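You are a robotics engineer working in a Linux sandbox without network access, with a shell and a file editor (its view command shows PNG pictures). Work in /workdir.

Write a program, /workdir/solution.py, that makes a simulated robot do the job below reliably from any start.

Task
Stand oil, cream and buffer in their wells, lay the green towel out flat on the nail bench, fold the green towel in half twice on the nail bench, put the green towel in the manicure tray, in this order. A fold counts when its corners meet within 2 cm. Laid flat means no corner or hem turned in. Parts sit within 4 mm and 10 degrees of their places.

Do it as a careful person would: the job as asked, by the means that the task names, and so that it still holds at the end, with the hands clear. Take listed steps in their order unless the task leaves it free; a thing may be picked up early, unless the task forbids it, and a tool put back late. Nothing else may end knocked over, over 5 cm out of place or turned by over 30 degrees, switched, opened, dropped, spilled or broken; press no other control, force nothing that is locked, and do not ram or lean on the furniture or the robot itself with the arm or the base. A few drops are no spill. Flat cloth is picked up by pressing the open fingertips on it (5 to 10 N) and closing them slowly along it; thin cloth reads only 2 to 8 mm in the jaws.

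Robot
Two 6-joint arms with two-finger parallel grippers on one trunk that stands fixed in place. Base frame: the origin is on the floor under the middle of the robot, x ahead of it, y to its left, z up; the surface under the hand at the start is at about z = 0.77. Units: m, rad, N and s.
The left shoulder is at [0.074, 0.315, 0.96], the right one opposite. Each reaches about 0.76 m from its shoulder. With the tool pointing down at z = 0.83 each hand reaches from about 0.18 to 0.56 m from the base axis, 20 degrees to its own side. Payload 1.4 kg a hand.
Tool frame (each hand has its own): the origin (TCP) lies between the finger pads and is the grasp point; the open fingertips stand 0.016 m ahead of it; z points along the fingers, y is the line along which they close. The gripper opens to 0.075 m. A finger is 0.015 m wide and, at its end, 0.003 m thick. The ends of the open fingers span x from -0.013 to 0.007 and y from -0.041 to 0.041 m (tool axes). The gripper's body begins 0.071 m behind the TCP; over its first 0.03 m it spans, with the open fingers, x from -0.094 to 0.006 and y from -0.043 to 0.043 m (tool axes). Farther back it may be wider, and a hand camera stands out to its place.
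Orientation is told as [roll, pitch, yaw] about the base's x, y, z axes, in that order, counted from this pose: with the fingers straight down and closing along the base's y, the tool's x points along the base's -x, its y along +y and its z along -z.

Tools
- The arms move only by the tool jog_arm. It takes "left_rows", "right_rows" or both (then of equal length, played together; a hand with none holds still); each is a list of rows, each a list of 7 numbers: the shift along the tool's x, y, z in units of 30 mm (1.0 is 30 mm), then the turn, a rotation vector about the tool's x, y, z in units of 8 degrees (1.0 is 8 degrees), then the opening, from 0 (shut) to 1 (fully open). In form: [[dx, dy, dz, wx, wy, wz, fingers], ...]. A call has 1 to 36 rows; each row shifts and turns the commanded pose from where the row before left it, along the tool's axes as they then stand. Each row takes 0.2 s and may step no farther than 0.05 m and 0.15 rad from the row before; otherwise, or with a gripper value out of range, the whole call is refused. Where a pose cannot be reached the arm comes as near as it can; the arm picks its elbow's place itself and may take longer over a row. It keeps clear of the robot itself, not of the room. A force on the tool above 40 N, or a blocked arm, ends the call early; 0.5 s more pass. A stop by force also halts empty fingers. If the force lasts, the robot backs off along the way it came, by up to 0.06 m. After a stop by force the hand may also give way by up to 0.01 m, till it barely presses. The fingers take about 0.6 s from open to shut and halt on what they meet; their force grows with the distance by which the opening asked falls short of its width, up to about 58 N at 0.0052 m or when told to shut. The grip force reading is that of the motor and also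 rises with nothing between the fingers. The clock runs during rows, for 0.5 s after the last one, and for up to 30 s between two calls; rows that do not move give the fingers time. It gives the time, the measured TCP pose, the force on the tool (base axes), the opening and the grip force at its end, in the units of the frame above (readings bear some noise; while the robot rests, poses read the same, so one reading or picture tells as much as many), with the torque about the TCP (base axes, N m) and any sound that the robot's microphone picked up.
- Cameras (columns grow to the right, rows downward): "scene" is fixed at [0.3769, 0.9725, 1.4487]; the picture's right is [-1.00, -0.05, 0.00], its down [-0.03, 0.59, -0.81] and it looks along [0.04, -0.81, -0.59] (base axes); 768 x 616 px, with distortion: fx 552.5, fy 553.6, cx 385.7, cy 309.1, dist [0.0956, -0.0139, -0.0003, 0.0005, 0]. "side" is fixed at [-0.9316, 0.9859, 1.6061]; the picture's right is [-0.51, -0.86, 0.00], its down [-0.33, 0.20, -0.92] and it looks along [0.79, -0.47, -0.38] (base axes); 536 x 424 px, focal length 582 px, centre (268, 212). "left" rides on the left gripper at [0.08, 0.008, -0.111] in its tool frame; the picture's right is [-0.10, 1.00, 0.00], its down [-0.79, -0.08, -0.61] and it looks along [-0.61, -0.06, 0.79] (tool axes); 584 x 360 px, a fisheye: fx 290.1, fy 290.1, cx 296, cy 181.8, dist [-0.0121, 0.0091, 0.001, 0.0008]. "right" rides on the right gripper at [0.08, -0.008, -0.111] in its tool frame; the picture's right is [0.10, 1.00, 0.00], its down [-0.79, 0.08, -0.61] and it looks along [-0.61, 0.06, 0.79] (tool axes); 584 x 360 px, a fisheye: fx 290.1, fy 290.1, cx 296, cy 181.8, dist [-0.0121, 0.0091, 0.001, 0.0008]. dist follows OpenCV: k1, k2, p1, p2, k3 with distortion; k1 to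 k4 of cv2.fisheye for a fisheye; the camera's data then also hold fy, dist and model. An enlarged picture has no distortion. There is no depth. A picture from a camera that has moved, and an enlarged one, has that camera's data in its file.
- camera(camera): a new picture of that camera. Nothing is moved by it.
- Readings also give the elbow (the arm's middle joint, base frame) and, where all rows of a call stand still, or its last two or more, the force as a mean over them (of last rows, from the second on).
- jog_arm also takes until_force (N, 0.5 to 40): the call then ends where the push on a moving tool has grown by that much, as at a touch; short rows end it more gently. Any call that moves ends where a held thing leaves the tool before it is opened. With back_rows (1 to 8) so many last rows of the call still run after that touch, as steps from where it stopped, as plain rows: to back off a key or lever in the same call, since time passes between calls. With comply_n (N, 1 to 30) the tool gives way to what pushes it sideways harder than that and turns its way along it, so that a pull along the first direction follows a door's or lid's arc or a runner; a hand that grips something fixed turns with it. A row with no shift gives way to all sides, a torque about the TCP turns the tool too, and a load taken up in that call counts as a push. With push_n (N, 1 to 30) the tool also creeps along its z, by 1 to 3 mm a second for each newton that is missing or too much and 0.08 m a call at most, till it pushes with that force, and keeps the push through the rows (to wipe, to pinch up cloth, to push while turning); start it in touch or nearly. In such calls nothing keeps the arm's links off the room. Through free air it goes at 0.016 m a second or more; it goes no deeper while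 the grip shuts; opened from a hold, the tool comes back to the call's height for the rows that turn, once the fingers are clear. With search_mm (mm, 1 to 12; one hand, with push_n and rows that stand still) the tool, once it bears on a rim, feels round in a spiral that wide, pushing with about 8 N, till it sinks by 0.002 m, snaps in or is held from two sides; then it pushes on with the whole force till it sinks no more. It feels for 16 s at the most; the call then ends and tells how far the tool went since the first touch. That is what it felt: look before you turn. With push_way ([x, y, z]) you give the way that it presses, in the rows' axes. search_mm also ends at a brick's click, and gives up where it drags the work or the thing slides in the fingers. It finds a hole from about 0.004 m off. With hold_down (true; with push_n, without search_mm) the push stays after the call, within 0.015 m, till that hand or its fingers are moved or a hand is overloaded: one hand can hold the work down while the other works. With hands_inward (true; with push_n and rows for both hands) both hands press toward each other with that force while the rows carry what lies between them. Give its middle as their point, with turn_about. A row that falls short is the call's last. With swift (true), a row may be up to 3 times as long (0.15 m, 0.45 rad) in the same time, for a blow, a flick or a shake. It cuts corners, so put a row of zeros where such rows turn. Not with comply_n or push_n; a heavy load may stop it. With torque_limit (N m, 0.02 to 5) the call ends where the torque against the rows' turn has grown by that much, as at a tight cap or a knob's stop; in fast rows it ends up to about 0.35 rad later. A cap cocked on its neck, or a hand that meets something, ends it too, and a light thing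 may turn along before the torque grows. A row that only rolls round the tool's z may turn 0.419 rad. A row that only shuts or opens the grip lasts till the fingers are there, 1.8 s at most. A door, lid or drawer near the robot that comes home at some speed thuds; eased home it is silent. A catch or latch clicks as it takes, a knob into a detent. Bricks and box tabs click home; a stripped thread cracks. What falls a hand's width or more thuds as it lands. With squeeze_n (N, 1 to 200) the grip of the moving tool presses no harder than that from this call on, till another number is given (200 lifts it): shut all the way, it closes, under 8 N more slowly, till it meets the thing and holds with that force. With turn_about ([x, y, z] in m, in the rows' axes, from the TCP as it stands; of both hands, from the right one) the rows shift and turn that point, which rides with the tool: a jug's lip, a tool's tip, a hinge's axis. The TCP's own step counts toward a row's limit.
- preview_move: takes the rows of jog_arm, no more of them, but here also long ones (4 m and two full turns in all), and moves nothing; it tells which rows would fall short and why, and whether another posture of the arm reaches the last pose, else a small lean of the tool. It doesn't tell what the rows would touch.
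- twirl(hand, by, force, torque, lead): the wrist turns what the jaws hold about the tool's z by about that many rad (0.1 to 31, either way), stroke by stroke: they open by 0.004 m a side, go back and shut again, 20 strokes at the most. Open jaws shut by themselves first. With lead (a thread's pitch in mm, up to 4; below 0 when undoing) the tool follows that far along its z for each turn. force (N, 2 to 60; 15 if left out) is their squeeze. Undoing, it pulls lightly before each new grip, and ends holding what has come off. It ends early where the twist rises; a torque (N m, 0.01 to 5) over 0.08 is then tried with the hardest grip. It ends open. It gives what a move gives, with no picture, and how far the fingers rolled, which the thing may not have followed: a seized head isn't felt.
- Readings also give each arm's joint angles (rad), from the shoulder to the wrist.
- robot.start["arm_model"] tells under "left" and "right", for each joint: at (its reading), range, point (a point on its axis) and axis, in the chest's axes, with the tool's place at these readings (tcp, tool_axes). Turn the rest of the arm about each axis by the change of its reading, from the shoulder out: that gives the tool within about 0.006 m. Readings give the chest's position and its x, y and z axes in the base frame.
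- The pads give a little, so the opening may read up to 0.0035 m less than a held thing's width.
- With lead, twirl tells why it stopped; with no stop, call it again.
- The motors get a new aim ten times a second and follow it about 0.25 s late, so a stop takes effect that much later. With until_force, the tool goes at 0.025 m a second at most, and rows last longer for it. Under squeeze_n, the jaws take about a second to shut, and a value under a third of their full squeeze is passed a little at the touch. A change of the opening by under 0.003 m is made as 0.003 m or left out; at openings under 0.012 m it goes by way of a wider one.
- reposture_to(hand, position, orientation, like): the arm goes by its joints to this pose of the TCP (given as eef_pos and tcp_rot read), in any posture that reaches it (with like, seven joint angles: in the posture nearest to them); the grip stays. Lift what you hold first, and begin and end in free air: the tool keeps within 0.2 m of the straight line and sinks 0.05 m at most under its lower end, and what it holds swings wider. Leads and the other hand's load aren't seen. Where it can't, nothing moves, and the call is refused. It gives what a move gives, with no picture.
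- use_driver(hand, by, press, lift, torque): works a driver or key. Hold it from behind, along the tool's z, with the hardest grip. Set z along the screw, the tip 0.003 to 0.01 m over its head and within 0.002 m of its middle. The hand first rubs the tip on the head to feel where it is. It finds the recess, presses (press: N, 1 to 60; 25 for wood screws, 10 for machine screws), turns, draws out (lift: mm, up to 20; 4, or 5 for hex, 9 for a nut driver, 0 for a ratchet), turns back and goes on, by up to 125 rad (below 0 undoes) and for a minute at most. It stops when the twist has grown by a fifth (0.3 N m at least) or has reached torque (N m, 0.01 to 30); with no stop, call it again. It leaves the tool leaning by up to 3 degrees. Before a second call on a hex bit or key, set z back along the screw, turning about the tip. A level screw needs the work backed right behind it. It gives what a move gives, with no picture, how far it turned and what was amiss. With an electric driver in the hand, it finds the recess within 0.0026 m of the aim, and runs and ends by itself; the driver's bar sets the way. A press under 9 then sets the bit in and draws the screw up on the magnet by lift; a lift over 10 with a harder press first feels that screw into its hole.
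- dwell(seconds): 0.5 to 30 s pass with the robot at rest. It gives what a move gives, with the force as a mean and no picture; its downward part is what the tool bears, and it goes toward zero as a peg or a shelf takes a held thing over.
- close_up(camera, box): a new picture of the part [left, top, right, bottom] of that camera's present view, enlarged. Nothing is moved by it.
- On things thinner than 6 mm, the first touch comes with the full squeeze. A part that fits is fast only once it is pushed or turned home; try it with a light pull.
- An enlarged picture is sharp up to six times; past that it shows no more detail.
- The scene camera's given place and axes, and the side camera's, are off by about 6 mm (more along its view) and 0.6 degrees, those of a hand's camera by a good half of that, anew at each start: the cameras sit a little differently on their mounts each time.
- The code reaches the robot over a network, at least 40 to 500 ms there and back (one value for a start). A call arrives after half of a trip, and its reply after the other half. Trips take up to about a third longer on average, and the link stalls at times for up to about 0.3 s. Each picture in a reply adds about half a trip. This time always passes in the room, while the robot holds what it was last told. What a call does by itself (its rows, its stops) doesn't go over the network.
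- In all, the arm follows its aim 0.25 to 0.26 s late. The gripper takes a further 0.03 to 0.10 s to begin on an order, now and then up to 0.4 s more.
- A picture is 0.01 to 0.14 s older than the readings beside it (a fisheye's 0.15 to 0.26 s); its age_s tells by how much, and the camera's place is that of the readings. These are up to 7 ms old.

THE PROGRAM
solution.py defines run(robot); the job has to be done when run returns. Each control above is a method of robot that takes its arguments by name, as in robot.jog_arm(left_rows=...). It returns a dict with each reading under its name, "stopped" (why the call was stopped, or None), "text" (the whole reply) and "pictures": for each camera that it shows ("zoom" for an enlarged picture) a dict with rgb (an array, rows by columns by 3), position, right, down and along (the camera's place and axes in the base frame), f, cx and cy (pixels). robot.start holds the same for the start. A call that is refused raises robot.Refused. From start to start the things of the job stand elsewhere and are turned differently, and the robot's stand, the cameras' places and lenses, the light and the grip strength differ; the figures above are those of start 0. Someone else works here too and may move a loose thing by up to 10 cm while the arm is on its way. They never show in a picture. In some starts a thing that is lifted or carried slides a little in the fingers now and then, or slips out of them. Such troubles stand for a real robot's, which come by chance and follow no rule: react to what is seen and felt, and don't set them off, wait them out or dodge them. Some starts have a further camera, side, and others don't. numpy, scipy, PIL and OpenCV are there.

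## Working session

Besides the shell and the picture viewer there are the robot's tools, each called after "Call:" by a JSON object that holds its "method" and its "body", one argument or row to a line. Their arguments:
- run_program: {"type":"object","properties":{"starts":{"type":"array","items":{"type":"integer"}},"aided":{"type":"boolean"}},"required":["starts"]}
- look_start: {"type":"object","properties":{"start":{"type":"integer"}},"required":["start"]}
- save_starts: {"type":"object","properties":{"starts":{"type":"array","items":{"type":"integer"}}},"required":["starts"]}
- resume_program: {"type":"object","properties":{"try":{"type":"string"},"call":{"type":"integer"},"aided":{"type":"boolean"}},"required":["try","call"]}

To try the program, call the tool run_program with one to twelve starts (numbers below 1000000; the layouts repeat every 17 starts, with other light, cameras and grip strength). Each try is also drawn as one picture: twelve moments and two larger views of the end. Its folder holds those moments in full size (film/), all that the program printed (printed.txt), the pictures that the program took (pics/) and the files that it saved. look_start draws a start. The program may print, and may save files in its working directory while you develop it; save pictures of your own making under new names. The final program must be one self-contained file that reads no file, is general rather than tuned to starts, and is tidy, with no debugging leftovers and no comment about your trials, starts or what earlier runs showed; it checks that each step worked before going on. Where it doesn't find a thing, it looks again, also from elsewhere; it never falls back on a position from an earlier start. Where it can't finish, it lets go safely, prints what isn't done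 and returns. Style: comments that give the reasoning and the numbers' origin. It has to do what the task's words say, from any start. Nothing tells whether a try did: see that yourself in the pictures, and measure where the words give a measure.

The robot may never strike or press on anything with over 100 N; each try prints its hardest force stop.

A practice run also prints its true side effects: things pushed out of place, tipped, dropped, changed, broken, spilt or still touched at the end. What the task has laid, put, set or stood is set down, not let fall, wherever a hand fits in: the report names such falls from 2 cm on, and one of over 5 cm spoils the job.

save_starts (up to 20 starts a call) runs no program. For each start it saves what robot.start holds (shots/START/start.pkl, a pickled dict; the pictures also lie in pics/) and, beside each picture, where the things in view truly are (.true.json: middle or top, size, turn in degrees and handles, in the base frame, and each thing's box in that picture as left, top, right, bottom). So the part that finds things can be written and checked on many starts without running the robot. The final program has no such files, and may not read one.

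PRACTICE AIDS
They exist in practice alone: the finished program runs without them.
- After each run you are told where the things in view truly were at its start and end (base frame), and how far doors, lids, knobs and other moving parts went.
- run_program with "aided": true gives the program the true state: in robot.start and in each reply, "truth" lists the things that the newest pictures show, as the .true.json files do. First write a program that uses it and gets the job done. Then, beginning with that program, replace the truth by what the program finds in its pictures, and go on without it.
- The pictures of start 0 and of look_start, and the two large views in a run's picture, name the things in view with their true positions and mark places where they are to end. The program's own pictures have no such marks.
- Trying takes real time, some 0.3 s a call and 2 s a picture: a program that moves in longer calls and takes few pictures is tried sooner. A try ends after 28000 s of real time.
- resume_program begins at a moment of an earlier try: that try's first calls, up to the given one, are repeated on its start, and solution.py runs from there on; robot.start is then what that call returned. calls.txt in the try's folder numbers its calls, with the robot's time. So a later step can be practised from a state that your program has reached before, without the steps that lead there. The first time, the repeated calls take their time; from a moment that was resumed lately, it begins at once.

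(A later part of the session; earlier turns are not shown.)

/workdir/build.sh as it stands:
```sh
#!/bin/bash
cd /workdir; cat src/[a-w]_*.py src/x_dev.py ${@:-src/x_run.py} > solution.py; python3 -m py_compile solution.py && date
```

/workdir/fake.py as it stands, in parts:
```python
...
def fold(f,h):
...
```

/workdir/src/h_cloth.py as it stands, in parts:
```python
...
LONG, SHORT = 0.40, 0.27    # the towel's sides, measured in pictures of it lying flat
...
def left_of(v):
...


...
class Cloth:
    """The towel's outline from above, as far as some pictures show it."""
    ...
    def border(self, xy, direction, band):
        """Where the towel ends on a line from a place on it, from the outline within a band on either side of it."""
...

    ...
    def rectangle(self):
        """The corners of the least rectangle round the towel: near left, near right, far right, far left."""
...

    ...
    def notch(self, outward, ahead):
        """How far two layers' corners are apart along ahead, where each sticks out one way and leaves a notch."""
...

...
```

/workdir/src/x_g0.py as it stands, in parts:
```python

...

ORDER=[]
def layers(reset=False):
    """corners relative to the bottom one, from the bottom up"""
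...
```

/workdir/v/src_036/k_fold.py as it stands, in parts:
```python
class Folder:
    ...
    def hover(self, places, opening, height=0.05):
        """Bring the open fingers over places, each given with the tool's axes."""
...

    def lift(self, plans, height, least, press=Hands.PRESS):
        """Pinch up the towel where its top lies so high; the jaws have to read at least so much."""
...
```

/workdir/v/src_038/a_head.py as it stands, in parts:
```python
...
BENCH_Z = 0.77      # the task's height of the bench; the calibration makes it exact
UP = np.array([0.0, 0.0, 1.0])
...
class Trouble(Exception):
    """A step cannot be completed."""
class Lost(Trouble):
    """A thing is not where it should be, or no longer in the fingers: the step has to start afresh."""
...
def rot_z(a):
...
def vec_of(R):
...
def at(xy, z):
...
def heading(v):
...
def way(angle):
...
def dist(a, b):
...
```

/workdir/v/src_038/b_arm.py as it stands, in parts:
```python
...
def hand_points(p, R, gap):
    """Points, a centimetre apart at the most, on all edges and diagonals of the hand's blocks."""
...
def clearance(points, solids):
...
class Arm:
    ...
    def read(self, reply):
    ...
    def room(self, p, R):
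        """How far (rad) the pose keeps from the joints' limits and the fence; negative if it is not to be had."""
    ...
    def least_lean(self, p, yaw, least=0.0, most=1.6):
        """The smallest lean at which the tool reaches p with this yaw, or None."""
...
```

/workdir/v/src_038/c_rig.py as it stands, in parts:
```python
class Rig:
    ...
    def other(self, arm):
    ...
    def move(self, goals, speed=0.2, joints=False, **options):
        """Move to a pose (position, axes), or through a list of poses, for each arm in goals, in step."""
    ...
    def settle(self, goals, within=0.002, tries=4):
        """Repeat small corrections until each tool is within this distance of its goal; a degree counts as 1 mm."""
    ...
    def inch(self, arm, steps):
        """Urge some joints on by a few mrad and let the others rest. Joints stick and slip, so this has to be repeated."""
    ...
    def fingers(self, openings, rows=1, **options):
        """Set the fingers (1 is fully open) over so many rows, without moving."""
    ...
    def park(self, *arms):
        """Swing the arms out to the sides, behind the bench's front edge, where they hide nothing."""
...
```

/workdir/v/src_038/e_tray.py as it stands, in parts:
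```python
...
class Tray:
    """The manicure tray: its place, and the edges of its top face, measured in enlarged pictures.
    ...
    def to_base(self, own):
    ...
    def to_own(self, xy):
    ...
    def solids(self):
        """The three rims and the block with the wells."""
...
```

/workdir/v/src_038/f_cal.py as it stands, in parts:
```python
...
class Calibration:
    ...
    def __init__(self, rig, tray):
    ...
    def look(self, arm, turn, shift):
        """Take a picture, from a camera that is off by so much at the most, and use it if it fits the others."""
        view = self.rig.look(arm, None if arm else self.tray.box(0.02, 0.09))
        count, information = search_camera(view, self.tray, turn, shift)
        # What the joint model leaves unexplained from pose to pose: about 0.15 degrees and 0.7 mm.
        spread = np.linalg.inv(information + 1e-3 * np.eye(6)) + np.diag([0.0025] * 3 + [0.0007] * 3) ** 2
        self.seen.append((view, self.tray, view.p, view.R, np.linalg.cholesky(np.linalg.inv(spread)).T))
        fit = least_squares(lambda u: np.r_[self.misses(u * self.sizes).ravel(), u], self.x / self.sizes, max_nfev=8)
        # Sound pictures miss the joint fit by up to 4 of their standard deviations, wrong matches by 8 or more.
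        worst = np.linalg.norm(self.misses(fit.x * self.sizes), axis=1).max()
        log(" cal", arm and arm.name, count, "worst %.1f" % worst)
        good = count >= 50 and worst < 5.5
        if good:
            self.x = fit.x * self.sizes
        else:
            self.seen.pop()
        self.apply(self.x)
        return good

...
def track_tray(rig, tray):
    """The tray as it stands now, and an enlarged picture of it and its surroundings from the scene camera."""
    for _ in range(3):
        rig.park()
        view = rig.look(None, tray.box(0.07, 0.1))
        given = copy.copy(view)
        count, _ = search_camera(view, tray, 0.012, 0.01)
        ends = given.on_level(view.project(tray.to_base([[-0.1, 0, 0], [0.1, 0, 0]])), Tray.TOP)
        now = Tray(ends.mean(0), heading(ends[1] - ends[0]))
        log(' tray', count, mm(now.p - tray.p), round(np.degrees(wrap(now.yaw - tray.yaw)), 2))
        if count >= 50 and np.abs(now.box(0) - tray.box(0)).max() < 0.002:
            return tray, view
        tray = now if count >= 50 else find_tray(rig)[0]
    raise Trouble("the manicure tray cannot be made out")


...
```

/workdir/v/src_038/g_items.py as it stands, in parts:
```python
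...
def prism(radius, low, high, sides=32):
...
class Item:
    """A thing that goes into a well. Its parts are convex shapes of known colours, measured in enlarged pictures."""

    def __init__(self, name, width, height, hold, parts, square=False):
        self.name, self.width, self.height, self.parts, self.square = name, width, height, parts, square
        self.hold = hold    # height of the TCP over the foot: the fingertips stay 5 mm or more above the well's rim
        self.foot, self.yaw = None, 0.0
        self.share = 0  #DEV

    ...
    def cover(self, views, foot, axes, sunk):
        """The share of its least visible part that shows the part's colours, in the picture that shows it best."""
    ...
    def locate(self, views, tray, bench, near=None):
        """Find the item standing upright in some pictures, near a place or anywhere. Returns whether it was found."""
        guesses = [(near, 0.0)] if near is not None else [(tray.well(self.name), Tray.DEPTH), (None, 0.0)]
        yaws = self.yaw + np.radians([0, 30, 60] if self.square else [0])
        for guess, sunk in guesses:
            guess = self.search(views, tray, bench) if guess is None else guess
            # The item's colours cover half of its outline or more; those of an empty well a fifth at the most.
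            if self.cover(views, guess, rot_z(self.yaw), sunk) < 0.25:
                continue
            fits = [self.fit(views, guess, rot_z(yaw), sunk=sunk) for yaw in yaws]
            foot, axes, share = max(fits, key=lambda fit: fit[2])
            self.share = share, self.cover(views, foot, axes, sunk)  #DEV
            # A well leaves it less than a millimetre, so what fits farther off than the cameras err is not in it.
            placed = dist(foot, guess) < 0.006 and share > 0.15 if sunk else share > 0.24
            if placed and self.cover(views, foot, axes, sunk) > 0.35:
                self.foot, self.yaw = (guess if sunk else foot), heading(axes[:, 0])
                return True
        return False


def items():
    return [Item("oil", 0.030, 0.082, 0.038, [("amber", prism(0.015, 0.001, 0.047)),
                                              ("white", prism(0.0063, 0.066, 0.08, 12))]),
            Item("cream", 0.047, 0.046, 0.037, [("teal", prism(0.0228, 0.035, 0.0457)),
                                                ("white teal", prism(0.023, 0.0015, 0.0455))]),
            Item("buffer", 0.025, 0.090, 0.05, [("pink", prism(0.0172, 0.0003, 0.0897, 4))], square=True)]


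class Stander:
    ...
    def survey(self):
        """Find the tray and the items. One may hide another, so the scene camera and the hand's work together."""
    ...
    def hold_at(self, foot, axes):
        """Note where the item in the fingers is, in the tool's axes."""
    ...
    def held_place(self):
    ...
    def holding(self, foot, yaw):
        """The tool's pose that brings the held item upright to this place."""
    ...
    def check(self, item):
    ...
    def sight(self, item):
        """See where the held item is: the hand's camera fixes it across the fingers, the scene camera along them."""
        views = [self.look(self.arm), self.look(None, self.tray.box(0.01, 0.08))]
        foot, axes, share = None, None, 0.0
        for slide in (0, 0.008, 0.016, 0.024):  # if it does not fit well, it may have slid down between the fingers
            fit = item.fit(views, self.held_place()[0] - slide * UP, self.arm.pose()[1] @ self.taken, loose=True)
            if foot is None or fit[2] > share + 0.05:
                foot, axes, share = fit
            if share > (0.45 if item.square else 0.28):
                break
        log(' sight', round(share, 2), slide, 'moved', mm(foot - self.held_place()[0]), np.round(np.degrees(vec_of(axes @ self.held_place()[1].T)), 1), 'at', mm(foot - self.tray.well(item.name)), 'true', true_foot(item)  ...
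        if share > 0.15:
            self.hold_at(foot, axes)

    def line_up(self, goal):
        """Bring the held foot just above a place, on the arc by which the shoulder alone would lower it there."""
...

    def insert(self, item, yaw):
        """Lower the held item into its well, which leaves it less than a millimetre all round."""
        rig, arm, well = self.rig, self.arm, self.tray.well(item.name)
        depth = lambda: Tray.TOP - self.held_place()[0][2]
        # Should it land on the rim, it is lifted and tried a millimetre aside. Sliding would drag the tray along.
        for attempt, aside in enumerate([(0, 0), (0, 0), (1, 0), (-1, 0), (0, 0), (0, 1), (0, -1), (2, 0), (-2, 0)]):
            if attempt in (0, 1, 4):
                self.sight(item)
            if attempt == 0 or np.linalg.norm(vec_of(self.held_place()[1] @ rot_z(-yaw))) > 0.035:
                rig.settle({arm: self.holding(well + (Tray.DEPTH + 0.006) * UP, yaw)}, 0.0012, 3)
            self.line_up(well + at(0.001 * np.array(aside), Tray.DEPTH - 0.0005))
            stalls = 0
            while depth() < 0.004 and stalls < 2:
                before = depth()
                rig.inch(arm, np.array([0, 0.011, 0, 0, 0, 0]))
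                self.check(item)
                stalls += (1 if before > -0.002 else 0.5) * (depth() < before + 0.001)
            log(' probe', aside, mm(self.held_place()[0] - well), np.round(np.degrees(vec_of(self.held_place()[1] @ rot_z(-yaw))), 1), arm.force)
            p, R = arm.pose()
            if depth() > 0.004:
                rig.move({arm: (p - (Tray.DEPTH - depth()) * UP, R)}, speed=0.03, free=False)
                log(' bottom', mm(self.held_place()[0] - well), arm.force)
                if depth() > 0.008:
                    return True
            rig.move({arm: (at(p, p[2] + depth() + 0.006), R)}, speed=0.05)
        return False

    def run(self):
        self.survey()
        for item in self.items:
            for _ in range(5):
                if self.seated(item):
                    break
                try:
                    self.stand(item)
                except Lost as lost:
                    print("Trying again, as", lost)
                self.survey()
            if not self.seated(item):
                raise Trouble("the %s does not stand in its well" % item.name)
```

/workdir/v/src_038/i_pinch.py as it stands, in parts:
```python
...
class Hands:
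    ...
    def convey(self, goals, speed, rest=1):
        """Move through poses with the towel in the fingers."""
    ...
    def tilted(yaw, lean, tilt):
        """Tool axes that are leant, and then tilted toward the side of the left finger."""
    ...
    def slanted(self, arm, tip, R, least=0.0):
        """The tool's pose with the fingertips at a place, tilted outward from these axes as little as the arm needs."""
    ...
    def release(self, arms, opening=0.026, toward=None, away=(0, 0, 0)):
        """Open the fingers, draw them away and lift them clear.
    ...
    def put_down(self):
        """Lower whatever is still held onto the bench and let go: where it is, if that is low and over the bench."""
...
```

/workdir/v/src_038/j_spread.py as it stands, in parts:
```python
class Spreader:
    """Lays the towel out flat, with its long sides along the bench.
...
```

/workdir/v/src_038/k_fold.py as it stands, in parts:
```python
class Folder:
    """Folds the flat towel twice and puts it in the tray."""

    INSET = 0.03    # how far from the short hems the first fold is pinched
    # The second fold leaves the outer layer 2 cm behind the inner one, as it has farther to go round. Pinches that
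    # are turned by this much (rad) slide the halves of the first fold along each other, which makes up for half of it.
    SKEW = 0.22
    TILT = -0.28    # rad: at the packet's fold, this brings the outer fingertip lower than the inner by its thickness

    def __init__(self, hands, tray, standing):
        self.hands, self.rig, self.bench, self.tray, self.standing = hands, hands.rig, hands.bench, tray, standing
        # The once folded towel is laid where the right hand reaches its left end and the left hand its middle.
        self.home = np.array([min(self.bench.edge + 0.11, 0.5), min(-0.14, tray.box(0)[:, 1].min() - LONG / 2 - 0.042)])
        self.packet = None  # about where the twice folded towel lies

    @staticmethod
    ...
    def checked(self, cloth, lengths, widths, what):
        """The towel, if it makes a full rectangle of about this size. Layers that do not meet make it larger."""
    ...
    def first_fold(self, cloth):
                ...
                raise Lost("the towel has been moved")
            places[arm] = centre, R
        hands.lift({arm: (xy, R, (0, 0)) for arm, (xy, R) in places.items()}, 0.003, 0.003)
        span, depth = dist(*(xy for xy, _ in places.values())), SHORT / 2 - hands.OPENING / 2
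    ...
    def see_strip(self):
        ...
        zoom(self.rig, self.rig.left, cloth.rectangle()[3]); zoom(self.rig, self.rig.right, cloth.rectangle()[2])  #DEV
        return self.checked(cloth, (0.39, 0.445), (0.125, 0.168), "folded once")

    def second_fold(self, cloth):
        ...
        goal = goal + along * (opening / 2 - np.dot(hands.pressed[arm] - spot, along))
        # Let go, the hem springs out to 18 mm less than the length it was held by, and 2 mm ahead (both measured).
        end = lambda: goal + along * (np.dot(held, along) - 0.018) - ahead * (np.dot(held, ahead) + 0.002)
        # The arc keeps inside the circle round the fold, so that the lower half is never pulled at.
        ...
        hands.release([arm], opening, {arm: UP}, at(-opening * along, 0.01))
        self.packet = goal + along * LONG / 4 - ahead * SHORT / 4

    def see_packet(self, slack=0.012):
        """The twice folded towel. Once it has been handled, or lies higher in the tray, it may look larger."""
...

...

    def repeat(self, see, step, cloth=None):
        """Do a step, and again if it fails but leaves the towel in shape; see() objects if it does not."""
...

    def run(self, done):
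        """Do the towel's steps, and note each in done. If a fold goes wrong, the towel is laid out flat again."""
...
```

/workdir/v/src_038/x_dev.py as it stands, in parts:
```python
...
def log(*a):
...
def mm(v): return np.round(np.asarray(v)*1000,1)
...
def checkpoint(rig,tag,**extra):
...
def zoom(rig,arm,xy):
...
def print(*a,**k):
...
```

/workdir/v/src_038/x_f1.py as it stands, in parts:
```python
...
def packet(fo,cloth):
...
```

```bash
cd /workdir && cp -r src v/src_039 && python3 - <<'EOF'
p='src/k_fold.py'; s=open(p).read()
def rep(a,b):
    global s
    assert s.count(a)==1,(s.count(a),a)
    s=s.replace(a,b)
rep('''    TILT = -0.28    # rad: at the packet's fold, this brings the outer fingertip lower than the inner by its thickness
''','''    TILT = -0.41    # rad: at the packet's fold, this brings the outer fingertip lower than the inner by its thickness
    CURL = 0.3      # rad: rolled on to this tilt, the hand slides the layers back by as much as the tray's rim drags them
''')
rep('''        self.packet = None  # about where the twice folded towel lies
''','''        self.packet, self.toward_fold = None, None  # about where the twice folded towel lies, and the way to its fold
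''')
rep('''            places[arm] = centre, R
''','''            # The upper half comes to lie some millimetres too far ahead, which a pinch beyond the middle takes back.
            places[arm] = centre + (0.0025 - 0.001 * arm.side) * ahead, R
''')
rep('''        return self.checked(cloth, (0.39, 0.445), (0.125, 0.168), "folded once")
''','''        along = self.axes(self.checked(cloth, (0.39, 0.445), (0.125, 0.168), "folded once"))[1]
        # The corners are some 12 mm apart along the strip by design, so 15 mm across it is all that 2 cm leave.
        log(' notch', [mm(cloth.notch(side * along, -left_of(along))) for side in (1, -1)])
        if max(cloth.notch(side * along, -left_of(along)) for side in (1, -1)) > self.leeway:
            raise Lost("the corners of the first fold do not meet")
        return cloth
''')
rep('''        # Let go, the hem springs out to 18 mm less than the length it was held by, and 2 mm ahead (both measured).
        end = lambda: goal + along * (np.dot(held, along) - 0.018)''','''        # Let go, the hem springs out to 23 mm less than the length it was held by, and 2 mm ahead (both measured).
        end = lambda: goal + along * (np.dot(held, along) - 0.023)''')
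rep('''        self.packet = goal + along * LONG / 4 - ahead * SHORT / 4
''','''        self.packet, self.toward_fold = goal + along * LONG / 4 - ahead * SHORT / 4, along
''')
a=s.index('    def see_packet('); b=s.index('    def repeat(')
s=s[:a]+'''    def ground(self, xy):
        """The height of what the towel lies on there."""
        return Tray.FLOOR if np.all(abs(self.tray.to_own(xy)) < Tray.HALF) else BENCH_Z

    def see_packet(self, slack=0.015):
        """The twice folded towel. Once it has been handled it may look a little larger."""
        arm = self.rig.right if self.packet[1] < 0 else self.rig.left
        self.rig.park(self.rig.other(arm))
        cloth = self.hands.survey({arm: self.packet}, self.ground(self.packet) + 0.014, 0.0, twice=True)
        self.packet, along, _, _ = self.axes(cloth)
        self.toward_fold = along * np.sign(np.dot(along, self.toward_fold))
        zoom(self.rig, arm, cloth.rectangle()[2])  #DEV
        return self.checked(cloth, (0.185 - slack, 0.23 + slack), (0.125 - slack, 0.172 + slack), "folded twice")

    def into_tray(self, cloth):
        """Take the packet by its fold, which holds all layers together, and draw it over the rim into the open part."""
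        hands, rig, arm = self.hands, self.rig, self.rig.left
        self.tray = track_tray(rig, self.tray)[0]
        along, length = self.toward_fold, self.axes(cloth)[2]
        # One finger stands 12 mm beside the fold and pushes it up against the other, which pins the packet 26 mm in.
        # A deeper pinch would leave the lower half slack, and it would stay behind on the rim.
        outside, span = 0.012, 0.038
        yaw, xy = heading(-left_of(along)), self.packet + along * (length / 2 + outside - span / 2)
        ground, opening = self.ground(xy), span / np.cos(self.TILT)
        lean = hands.least_lean(arm, [(at(xy - along * back, ground + h), yaw, self.TILT)
                                      for back in (0, 0.03) for h in (-0.005, 0.035)])
        R = hands.tilted(yaw, lean, self.TILT)
        if clearance(hand_points(*hands.pose(at(xy, ground + 0.009), R), opening), self.tray.solids() + self.standing) < 0.003:
            raise Lost("the hand has no room beside the towel")
        hands.hover({arm: (xy, R)}, opening, 0.06)
        near = Cloth([rig.look(arm)], ground + 0.014)
        seen = near.border(xy - 0.03 * along, along, 0.02) + along * (outside - span / 2)
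        log(' fold', mm(seen - xy), 'lean', round(np.degrees(lean)), layers(True))
        if dist(seen, xy) > 0.03:
            raise Lost("the towel has been moved")
        hands.lift({arm: (seen, R, -along * span / 2)}, ground - BENCH_Z + 0.009, 0.0055)
        log(' lifted', layers())
        route = self.way_in(hands.pinched[arm], length, lean)
        try:
            for k, pose in enumerate(route if STEPWISE else ()):  #DEV
                hands.convey({arm: [pose]}, 0.1); log(' at', mm(arm.tip()), mm(arm.gap), layers())  #DEV
            if not STEPWISE:  #DEV
             hands.convey({arm: route}, 0.1)
        finally:
            self.toward_fold = way(arm.yaw() + np.pi / 2)
            self.packet = arm.tip()[:2] - 0.075 * self.toward_fold
        log(' down', mm(arm.tip()), mm(arm.gap), layers())
        hands.release([arm], 0.04)
        log(' released', layers())

    def way_in(self, spot, length, lean):
        """The poses by which the left hand draws the packet from a spot into the tray, and sets it down."""
        hands, arm, tray = self.hands, self.rig.left, self.tray
        quarters = round(tray.yaw / (np.pi / 2))
        yaw, half = tray.yaw - quarters * np.pi / 2, tray.OPEN_HALF[1 - quarters % 2]
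        ahead, inward, middle = way(yaw), way(yaw + np.pi / 2), tray.to_base(tray.OPEN_MIDDLE)[:2]
        # Stops: how far ahead of the open part's middle and how far beyond it, the height, and the hand's turn.
        # The packet's middle trails 3 cm less than half its length behind the fingers.
        lead = length / 2 - 0.03
        if 2 * half > length + 0.02:
            stops = [(-0.005, -half - 0.04, 0.06, 0), (-0.005, 0.0, 0.055, 0), (-0.005, lead - 0.01, 0.045, 0),
                     (-0.005, lead + 0.003, 0.028, 0)]
        else:
            # It only fits crosswise. So it comes in at the far side, and is swung round while its end is still on the rim.
            stops = [(0.035, -half - 0.04, 0.06, 0), (0.035, lead - 0.03, 0.055, 0), (-0.02, lead - 0.03, 0.05, 0.6),
                     (-0.065, 0.025, 0.045, 1.2), (-lead - 0.008, 0.0, 0.045, 1.65), (-lead - 0.01, 0.0, 0.028, 1.65)]
        stops = [(at(middle + u * ahead + v * inward, BENCH_Z + h), yaw + turn) for u, v, h, turn in stops]
        while len(stops) > 2 and np.dot(stops[0][0][:2] - spot, self.toward_fold) < 0.04:
            del stops[0]
        # A trailing end follows late, so the hand swings a little beyond the line of entry first.
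        aside, gap = (stops[0][0][:2] - spot) @ np.c_[ahead, inward]
        if gap > 0.15:
            stops.insert(0, (at(spot + 0.11 * inward + 1.2 * aside * ahead, BENCH_Z + 0.05), yaw))
        stops.insert(0, (at(spot + 0.03 * self.toward_fold, BENCH_Z + 0.05), heading(-left_of(self.toward_fold))))
        before = [hands.slanted(arm, tip, hands.tilted(turned, lean, self.TILT))
                  for tip, turned in stops[:-2] if self.ground(tip) == BENCH_Z]
        # In the tray, the hand's axes change no more than it takes to keep 15 mm from the things in the wells.
        options = []
        for new, tilt in itertools.product(np.arange(0, hands.MOST_LEAN, 0.025), np.linspace(self.TILT, self.CURL, 4)):
            poses = [hands.pose(tip, hands.tilted(turned, new, tilt)) for tip, turned in stops[len(before):]]
            if min(arm.room(*pose) for pose in poses) > 0:
                clear = min(clearance(hand_points(*pose, 0.04), self.standing) for pose in poses)
                options.append((min(clear, 0.015) - 0.002 * abs(new - lean) + 0.004 * tilt, poses, new, tilt))
        if not options:
            raise Lost("the tray is out of the left hand's reach")
        log(' way in', 'lean %.2f' % lean, np.round(max(options, key=lambda option: option[0])[2:], 2), mm(max(o[0] for o in options)), mm(lead))
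        return before + max(options, key=lambda option: option[0])[1]

    def in_tray(self, cloth):
        """Whether the packet lies within the tray's walls, and keeps off the wells."""
        own = self.tray.to_own(cloth.outline)
        log(' beyond', mm(own.min(0)), mm(own.max(0)))
        return np.all(abs(own) < Tray.HALF + 0.004) and own[:, 1].max() < Tray.WELLS["cream"][1] - 0.01

'''+s[b:]
a=s.index('    def run(self, done):')
s=s[:a]+'''    def fold(self, cloth):
        """Fold the flat towel twice, and return the packet."""
        self.repeat(self.see_flat, self.first_fold, cloth)
        self.repeat(self.see_strip, self.second_fold)
        return self.see_packet(0.0)

    def stow(self, cloth):
        """Put the packet in the tray, and draw it farther in if some of it is left outside."""
        for _ in range(3):
            self.repeat(self.see_packet, self.into_tray, cloth)
            cloth = self.see_packet()
            if self.in_tray(cloth):
                return
        raise Trouble("the towel does not lie within the tray")

    def run(self, done):
        """Do the towel's steps, and note each in done. If a fold goes wrong, the towel is laid out flat again."""
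        first = len(done)
        for attempt in range(6):
            del done[first:]
            cloth, self.packet = Spreader(self.hands).run(), None
            done.append("flat")
            checkpoint(self.rig, 'flat%d' % attempt)  #DEV
            try:
                cloth = self.fold(cloth)
                done.append("folded")
                checkpoint(self.rig, 'packet', packet=self.packet)  #DEV
                self.stow(cloth)
                done.append("in the tray")
                return
            except Lost as lost:
                if self.packet is not None and self.ground(self.packet) > BENCH_Z:
                    raise   # in the tray it cannot be spread again
                print("Trying again, as", lost)
                self.hands.put_down()
        del done[first:]
        raise Trouble("the folds do not come out right")
'''
s=s.replace('> self.leeway:','> 0.015:')
open(p,'w').write(s)

p='src/g_items.py'; s=open(p).read()
rep('''    def __init__(self, name, width, height, hold, parts, square=False):
        self.name, self.width, self.height, self.parts, self.square = name, width, height, parts, square
''','''    def __init__(self, name, width, height, hold, shows, parts, square=False):
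        self.name, self.width, self.height, self.parts, self.square = name, width, height, parts, square
        self.shows = shows  # the least share of its outline that has its colours when it stands upright in its well
''')
rep('''if placed and self.cover(views, foot, axes, sunk) > 0.35:''','''if placed and self.cover(views, foot, axes, sunk) > (self.shows if sunk else 0.35):''')
rep('''Item("oil", 0.030, 0.082, 0.038, [("amber", prism(0.015, 0.001, 0.047)),
                                              ("white", prism(0.0063, 0.066, 0.08, 12))]),
            Item("cream", 0.047, 0.046, 0.037, [("teal", prism(0.0228, 0.035, 0.0457)),
                                                ("white teal", prism(0.023, 0.0015, 0.0455))]),
            Item("buffer", 0.025, 0.090, 0.05, [(''','''Item("oil", 0.030, 0.082, 0.038, 0.3, [("amber", prism(0.015, 0.001, 0.047)),
                                                   ("white", prism(0.0063, 0.066, 0.08, 12))]),
            Item("cream", 0.047, 0.046, 0.037, 0.52, [("teal", prism(0.0228, 0.035, 0.0457)),
                                                      ("white teal", prism(0.023, 0.0015, 0.0455))]),
            Item("buffer", 0.025, 0.090, 0.05, 0.6, [(''')
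rep('''        foot, axes, share = None, None, 0.0
        for slide in (0, 0.008, 0.016, 0.024):  # if it does not fit well, it may have slid down between the fingers
            fit = item.fit(views, self.held_place()[0] - slide * UP, self.arm.pose()[1] @ self.taken, loose=True)
            if foot is None or fit[2] > share + 0.05:
                foot, axes, share = fit
''','''        foot, axes, share, cover = None, None, 0.0, 0.0
        for slide in (0, 0.008, 0.016):     # if it does not fit well, it may have slid down between the fingers
            fit = item.fit(views, self.held_place()[0] - slide * UP, self.arm.pose()[1] @ self.taken, loose=True)
            # The well's own edges can pass for the item's outline, but they do not have its colours.
            if foot is None or fit[2] > share + 0.05 and item.cover(views, *fit[:2], 0.0) > 0.9 * cover:
                (foot, axes, share), cover = fit, item.cover(views, *fit[:2], 0.0)
''')
a=s.index('    def insert(self'); b=s.index('    def run(self):')
s=s[:a]+'''    def depth(self):
        return Tray.TOP - self.held_place()[0][2]

    def lower(self, item, depth):
        """Inch the held item down till it is so deep in the well, or goes no farther."""
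        stalls = 0
        while self.depth() < depth and stalls < 2:
            before = self.depth()
            self.rig.inch(self.arm, np.array([0, 0.011, 0, 0, 0, 0]))
            self.check(item)
            # Well above the rim, a stall is more likely the joint's friction than a touch.
            stalls += (1 if before > -0.002 else 0.5) * (self.depth() < before + 0.001)

    def insert(self, item, yaw):
        """Lower the held item into its well, which leaves it less than a millimetre all round."""
        rig, arm, well = self.rig, self.arm, self.tray.well(item.name)
        # Should it land on the rim, it is lifted and tried a millimetre aside. Sliding would drag the tray along.
        for attempt, aside in enumerate([(0, 0), (0, 0), (1, 0), (-1, 0), (0, 0), (0, 1), (0, -1), (2, 0), (-2, 0)]):
            if attempt in (0, 1, 4):
                self.sight(item)
            if attempt == 0 or np.linalg.norm(vec_of(self.held_place()[1] @ rot_z(-yaw))) > 0.035:
                rig.settle({arm: self.holding(well + (Tray.DEPTH + 0.006) * UP, yaw)}, 0.0012, 3)
            self.line_up(well + at(0.001 * np.array(aside), Tray.DEPTH - 0.0005))
            self.lower(item, 0.004)
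            log(' probe', aside, mm(self.held_place()[0] - well), np.round(np.degrees(vec_of(self.held_place()[1] @ rot_z(-yaw))), 1), arm.force)
            p, R = arm.pose()
            if self.depth() > 0.004:
                rig.move({arm: (p - (Tray.DEPTH - self.depth()) * UP, R)}, speed=0.03, free=False)
                log(' bottom', mm(self.held_place()[0] - well), arm.force)
                self.lower(item, Tray.DEPTH + 0.03)
                log(' felt', mm(self.held_place()[0] - well), arm.force)
                if abs(self.depth() - Tray.DEPTH) < 0.008:
                    return True
                if self.depth() > Tray.DEPTH:
                    # It sits higher in the fingers than it seemed, so what has stopped it may be only the rim.
                    self.hold_at(at(self.held_place()[0], Tray.TOP), self.held_place()[1])
            rig.move({arm: (at(p, arm.pose()[0][2] + self.depth() + 0.006), R)}, speed=0.05)
        return False

'''+s[b:]
open(p,'w').write(s)
p='src/f_cal.py'; s=open(p).read()
s=s.replace('count >= 50 and','count >= 150 and').replace('now if count >= 50','now if count >= 150')
open(p,'w').write(s)
g=open('src/x_g0.py').read()
i=g.index('ORDER=[]')
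open('src/x_dev.py','a').write('\nSTEPWISE=False\n'+g[i:])
open('src/x_g0.py','w').write(g[:i])
EOF
grep -h " tray [0-9]" runs/03[678]_*/log.txt | awk '{print $5}' | sort -n | uniq -c | head -8 | tr '\n' ' '; grep -h " bottom" runs/03[78]_*/log.txt | cut -c17-80 | head -30; grep -n "count" src/f_cal.py
```

```text
      1 77       1 84       1 129       1 219       1 272       1 273       1 274       1 309  bottom [0.7 1.7 0.4] [ 1.8 -0.6  2.4]
 bottom [-0.5  0.3  1.1] [2.7 0.9 2.1]
  bottom [-1. -1. -1.] [-2.6 -0.9  2.9]
 bottom [-1.8 -0.7 -0. ] [1.6 1.1 2.8]
 bottom [-1.8  0.8  0.9] [ 1.  -0.5  2.3]
  bottom [-0.5  0.4  3. ] [ 0.7 -0.6  2.4]
 bottom [1.1 0.4 1.7] [-1.   1.1  7.1]
 bottom [ 0.5 -0.4  1.4] [-0.3  0.5  3.6]
 bottom [-1.6  0.2  0.6] [0.6 0.3 2.7]
 bottom [-1.5  0.6  0.9] [0.8 0.5 2.6]
 bottom [-1.2  0.8 -0.3] [-1.3  1.   2.4]
 bottom [-0.2  1.2  0.2] [0.2 0.  2.2]
 bottom [-1.6 -1.7  1.1] [1.3 1.1 1.7]
  bottom [-0.1  1.1  2. ] [1.5 0.  2.9]
  bottom [-1.6 -0.1 -1.7] [11.6 -2.8  6.5]
 bottom [ 0.2 -0.1  0.6] [0.5 0.  3.3]
 bottom [-5.4 -3.  -1.2] [1.1 0.7 0.9]
  bottom [-1.4 -0.5 -0.8] [0.5 0.4 3.5]
 bottom [ 0.1 -0.4  1.1] [-0.6  0.3  4.7]
 bottom [ 0.5  0.4 -0.3] [0.1 0.3 2.8]
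  bottom [-0.4 -0.5  0.3] [-0.7  0.4  3.2]
 bottom [-0.8 -0.6  0.3] [0.5 0.4 2.5]
 bottom [-1.2 -1.3 -0.3] [-3.   0.7  2.6]
  bottom [-2.1  0.7 -1.2] [-2.7  1.4  2.5]
 bottom [-1.9 -1.8  0.8] [-3.5 -1.   1.8]
  bottom [-1.4  0.6  2.2] [ 1.7 -0.7  1.4]
  bottom [-1.1  0.8 -0.8] [ 6.4 -0.8  5.4]
 bottom [2.7 1.6 1.8] [1.9 0.3 2.2]
  bottom [ 0.3  0.5 -1.2] [1.1 0.2 2.6]
  bottom [-3.3  0.6  2.6] [1.3 0.2 3.2]
27:        count, information = search_camera(view, self.tray, turn, shift)
34:        log(" cal", arm and arm.name, count, "worst %.1f" % worst)
35:        good = count >= 150 and worst < 5.5
74:        count, _ = search_camera(view, tray, 0.012, 0.01)
77:        log(' tray', count, mm(now.p - tray.p), round(np.degrees(wrap(now.yaw - tray.yaw)), 2))
78:        if count >= 150 and np.abs(now.box(0) - tray.box(0)).max() < 0.002:
80:        tray = now if count >= 150 else find_tray(rig)[0]
```

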